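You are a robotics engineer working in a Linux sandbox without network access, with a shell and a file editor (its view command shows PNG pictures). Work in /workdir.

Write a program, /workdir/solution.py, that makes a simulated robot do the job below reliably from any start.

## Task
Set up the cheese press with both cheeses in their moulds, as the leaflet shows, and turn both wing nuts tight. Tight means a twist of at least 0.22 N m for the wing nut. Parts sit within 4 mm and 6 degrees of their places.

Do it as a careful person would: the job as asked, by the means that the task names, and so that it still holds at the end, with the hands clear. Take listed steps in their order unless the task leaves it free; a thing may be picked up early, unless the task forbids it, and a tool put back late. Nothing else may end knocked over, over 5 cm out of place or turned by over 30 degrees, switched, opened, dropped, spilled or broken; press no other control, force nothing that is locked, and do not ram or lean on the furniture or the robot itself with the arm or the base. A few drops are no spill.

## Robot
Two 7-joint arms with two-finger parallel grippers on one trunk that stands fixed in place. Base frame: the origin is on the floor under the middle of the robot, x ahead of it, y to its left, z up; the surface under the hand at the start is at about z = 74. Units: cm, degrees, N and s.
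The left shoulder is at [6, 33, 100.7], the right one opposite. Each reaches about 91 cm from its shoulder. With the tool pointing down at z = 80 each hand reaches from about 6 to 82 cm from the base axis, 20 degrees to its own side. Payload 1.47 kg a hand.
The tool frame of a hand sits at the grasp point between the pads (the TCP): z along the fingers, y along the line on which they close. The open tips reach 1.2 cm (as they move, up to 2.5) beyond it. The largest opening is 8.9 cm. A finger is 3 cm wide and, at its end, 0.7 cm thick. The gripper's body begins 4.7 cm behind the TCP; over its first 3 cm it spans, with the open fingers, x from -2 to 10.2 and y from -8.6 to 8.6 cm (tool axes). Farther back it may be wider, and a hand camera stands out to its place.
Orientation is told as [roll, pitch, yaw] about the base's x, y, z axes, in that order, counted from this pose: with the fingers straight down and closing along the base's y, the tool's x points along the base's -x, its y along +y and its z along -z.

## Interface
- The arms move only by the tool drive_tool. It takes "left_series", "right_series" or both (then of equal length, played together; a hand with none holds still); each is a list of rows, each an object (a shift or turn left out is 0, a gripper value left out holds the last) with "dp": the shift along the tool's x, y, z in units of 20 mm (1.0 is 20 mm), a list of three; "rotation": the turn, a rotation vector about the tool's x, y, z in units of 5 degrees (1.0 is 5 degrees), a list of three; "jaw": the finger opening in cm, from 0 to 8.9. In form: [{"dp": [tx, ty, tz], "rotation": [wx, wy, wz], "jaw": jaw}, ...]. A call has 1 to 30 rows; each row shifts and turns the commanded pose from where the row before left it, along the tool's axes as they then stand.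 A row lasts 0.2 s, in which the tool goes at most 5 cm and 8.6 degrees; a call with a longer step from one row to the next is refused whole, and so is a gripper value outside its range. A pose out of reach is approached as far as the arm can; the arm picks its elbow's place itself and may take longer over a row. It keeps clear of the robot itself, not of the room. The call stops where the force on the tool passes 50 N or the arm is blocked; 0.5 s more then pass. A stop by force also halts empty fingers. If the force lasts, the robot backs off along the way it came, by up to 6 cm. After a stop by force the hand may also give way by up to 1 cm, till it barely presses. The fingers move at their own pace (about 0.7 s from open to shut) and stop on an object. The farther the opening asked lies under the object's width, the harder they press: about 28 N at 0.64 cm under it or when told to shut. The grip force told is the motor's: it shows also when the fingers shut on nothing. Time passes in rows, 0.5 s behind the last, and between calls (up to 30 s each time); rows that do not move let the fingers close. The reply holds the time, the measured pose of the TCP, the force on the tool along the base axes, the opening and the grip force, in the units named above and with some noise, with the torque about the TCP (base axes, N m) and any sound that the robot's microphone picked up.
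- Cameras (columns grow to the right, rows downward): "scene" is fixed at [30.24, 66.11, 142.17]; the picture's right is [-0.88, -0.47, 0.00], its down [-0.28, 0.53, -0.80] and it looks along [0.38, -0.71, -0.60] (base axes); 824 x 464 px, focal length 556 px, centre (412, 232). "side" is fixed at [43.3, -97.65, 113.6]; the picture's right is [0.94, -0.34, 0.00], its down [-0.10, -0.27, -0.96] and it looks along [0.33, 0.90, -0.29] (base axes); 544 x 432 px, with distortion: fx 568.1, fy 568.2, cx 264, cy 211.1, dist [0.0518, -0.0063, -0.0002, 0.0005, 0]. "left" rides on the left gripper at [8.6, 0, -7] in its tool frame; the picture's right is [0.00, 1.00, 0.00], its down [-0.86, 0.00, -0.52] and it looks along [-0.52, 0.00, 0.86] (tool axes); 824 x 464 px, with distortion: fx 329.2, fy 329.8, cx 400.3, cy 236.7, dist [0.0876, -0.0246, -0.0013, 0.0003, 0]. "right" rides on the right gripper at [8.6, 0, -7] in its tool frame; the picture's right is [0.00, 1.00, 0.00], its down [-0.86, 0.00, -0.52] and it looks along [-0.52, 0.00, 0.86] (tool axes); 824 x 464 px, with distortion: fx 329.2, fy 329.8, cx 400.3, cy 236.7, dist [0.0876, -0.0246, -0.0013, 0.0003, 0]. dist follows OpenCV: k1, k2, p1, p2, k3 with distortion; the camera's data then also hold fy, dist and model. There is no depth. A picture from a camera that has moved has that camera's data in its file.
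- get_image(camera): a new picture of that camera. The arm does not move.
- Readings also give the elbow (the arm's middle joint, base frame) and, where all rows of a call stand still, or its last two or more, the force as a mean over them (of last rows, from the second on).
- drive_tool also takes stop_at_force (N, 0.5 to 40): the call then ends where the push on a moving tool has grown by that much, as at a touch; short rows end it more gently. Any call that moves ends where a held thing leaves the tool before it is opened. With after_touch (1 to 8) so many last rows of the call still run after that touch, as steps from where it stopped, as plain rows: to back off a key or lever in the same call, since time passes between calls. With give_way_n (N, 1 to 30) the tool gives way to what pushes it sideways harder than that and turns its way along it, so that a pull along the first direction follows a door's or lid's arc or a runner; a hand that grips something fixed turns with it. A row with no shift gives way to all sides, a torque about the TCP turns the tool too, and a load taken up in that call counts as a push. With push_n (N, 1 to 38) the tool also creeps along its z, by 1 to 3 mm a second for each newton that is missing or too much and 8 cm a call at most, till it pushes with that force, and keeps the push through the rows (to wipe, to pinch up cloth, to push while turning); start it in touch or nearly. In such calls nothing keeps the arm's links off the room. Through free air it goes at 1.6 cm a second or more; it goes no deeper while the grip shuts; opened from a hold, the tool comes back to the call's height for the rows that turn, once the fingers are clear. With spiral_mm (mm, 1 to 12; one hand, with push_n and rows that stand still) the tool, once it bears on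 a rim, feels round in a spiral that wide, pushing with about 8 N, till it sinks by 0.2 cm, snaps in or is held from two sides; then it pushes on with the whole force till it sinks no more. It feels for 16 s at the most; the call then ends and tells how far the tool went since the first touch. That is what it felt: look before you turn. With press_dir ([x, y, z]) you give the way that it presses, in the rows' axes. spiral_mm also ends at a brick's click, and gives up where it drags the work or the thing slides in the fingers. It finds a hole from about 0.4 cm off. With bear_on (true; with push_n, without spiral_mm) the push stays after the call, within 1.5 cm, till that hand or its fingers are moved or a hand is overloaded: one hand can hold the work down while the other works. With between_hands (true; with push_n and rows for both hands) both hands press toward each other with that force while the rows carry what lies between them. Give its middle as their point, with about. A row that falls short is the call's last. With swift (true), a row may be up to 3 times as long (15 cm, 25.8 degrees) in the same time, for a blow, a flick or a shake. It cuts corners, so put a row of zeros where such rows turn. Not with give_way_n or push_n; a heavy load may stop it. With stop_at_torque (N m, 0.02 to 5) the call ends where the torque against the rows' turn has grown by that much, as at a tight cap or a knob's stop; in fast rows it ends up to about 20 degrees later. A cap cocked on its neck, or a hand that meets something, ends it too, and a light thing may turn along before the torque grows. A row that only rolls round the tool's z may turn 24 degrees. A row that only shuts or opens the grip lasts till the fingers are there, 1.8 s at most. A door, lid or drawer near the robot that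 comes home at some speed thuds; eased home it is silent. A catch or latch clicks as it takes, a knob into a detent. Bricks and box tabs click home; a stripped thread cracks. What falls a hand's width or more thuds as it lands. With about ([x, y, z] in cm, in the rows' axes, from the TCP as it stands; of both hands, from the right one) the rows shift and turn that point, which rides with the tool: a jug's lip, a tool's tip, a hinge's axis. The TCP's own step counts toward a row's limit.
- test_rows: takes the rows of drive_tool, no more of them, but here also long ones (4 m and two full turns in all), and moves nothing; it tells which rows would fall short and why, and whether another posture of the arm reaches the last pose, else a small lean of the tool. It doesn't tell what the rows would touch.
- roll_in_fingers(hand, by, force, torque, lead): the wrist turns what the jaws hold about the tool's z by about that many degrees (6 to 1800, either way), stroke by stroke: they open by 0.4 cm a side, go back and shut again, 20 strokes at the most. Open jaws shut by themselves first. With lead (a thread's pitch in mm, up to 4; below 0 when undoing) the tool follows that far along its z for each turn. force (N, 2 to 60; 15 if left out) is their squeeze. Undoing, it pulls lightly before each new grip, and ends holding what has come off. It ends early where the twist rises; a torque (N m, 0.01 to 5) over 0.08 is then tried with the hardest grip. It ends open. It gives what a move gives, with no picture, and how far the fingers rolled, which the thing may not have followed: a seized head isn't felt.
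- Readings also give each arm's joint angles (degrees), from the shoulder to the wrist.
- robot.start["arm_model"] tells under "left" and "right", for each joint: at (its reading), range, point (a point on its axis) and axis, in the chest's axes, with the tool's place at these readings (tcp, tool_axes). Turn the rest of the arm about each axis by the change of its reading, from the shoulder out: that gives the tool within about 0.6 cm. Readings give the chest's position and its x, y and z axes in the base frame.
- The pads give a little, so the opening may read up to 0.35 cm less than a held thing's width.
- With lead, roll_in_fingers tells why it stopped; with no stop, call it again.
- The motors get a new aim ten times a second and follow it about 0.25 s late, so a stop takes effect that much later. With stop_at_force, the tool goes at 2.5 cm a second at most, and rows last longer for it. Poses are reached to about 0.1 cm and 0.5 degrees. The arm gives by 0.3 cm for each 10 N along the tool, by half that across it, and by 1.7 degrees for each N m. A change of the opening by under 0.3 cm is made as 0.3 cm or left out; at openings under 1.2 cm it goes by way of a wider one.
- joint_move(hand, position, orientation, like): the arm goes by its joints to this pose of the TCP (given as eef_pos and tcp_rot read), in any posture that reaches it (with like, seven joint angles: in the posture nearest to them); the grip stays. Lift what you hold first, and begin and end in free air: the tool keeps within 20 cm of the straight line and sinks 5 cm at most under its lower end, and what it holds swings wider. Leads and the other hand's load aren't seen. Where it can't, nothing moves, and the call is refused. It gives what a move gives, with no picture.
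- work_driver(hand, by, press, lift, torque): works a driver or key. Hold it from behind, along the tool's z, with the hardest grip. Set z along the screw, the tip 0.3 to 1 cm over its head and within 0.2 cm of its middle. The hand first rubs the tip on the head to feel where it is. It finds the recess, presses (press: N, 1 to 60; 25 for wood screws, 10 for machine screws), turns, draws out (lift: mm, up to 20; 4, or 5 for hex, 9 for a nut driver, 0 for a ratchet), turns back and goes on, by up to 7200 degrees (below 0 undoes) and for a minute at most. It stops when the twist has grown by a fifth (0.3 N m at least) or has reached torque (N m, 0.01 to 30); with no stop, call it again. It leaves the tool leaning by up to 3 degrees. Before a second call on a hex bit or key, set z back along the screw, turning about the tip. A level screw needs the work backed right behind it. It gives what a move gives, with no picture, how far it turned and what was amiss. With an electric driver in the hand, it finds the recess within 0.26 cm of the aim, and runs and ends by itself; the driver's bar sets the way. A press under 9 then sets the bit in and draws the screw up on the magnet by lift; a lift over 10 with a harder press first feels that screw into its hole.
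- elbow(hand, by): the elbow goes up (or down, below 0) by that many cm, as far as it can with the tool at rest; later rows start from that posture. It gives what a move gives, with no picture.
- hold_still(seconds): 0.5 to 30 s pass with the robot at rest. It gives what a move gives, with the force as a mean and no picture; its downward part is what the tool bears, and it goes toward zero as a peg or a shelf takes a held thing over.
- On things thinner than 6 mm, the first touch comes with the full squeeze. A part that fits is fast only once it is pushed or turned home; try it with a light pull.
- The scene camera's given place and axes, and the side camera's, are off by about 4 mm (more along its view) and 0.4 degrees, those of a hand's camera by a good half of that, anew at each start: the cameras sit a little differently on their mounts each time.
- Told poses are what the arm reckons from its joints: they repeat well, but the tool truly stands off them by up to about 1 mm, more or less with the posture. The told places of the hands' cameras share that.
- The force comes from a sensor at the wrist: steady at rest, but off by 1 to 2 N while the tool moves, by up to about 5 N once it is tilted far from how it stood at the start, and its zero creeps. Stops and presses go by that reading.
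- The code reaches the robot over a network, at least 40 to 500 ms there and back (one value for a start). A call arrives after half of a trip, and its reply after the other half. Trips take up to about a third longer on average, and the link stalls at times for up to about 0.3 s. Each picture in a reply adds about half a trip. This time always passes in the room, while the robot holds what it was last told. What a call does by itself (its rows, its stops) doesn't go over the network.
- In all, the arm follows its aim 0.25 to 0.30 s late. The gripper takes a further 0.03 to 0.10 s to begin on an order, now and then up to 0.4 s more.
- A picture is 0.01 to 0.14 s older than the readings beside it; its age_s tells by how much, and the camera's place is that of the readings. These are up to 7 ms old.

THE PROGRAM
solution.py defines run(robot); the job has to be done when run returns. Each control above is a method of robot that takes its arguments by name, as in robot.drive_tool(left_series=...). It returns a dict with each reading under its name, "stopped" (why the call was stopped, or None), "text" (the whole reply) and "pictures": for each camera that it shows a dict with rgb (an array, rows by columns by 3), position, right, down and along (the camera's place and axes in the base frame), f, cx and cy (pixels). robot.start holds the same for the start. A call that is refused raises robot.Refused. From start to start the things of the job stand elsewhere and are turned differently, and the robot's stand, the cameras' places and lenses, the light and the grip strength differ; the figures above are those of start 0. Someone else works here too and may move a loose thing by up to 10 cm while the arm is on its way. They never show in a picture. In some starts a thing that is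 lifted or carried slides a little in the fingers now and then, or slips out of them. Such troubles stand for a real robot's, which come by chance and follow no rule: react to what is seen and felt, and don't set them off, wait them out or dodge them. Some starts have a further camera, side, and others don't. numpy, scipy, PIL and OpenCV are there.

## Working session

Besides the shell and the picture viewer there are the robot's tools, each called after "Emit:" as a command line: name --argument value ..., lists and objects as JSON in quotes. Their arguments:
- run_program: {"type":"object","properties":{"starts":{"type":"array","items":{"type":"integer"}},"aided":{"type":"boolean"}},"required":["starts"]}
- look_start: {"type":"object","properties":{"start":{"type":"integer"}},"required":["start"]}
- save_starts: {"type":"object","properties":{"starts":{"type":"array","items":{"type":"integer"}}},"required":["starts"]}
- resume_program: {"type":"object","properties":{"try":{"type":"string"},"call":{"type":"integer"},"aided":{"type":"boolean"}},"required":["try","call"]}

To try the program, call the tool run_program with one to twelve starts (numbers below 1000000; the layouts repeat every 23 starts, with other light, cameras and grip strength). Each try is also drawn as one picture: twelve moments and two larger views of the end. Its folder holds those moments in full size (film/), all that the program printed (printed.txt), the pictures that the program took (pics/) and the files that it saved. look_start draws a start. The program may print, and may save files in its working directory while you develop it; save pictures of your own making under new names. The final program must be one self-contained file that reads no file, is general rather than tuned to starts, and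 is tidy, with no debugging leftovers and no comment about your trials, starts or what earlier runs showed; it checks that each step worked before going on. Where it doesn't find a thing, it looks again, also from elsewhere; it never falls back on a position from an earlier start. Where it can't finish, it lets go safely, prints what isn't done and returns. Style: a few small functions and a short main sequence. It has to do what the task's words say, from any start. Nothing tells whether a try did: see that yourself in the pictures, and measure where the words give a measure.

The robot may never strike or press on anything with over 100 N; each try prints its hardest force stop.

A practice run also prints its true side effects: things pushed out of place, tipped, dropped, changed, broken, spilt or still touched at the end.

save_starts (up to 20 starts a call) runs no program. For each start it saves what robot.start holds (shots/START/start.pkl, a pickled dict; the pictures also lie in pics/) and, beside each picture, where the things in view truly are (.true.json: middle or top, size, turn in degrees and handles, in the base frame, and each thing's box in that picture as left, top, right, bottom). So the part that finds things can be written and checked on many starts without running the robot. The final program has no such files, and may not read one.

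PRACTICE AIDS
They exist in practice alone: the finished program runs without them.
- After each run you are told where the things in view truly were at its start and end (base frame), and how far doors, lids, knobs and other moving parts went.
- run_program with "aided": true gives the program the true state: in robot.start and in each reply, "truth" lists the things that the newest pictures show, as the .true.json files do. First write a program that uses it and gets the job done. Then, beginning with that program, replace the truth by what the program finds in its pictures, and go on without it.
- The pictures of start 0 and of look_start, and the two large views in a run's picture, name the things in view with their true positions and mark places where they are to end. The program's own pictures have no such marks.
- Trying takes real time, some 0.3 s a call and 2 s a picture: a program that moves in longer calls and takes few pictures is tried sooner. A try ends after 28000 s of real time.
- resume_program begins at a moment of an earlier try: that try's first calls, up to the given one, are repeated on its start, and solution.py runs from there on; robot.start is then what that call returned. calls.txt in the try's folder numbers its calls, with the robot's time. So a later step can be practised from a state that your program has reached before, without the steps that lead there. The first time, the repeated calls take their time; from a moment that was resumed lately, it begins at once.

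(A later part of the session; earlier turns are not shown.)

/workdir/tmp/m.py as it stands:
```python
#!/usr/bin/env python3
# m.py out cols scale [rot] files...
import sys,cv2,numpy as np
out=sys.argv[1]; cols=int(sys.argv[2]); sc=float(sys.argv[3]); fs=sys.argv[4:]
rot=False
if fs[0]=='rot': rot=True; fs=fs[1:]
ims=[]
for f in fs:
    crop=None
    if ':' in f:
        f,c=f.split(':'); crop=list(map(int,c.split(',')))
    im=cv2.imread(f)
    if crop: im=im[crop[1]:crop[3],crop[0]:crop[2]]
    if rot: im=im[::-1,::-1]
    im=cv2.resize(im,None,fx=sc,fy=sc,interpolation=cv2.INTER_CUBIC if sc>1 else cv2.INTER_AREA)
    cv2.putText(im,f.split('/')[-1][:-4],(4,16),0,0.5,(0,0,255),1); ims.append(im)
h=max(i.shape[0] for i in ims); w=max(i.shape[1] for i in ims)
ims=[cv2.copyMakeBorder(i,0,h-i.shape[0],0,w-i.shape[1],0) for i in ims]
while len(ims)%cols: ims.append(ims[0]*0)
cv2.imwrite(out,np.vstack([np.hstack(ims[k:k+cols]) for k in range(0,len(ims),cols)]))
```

```bash
cd /workdir && python3 tmp/m.py tmp/a.png 2 0.55 runs/016_start12/v0509.jpg runs/016_start12/v0307.jpg runs/016_start1/v0288.jpg runs/016_start12/v0357.jpg
```

```text
(no output)
```

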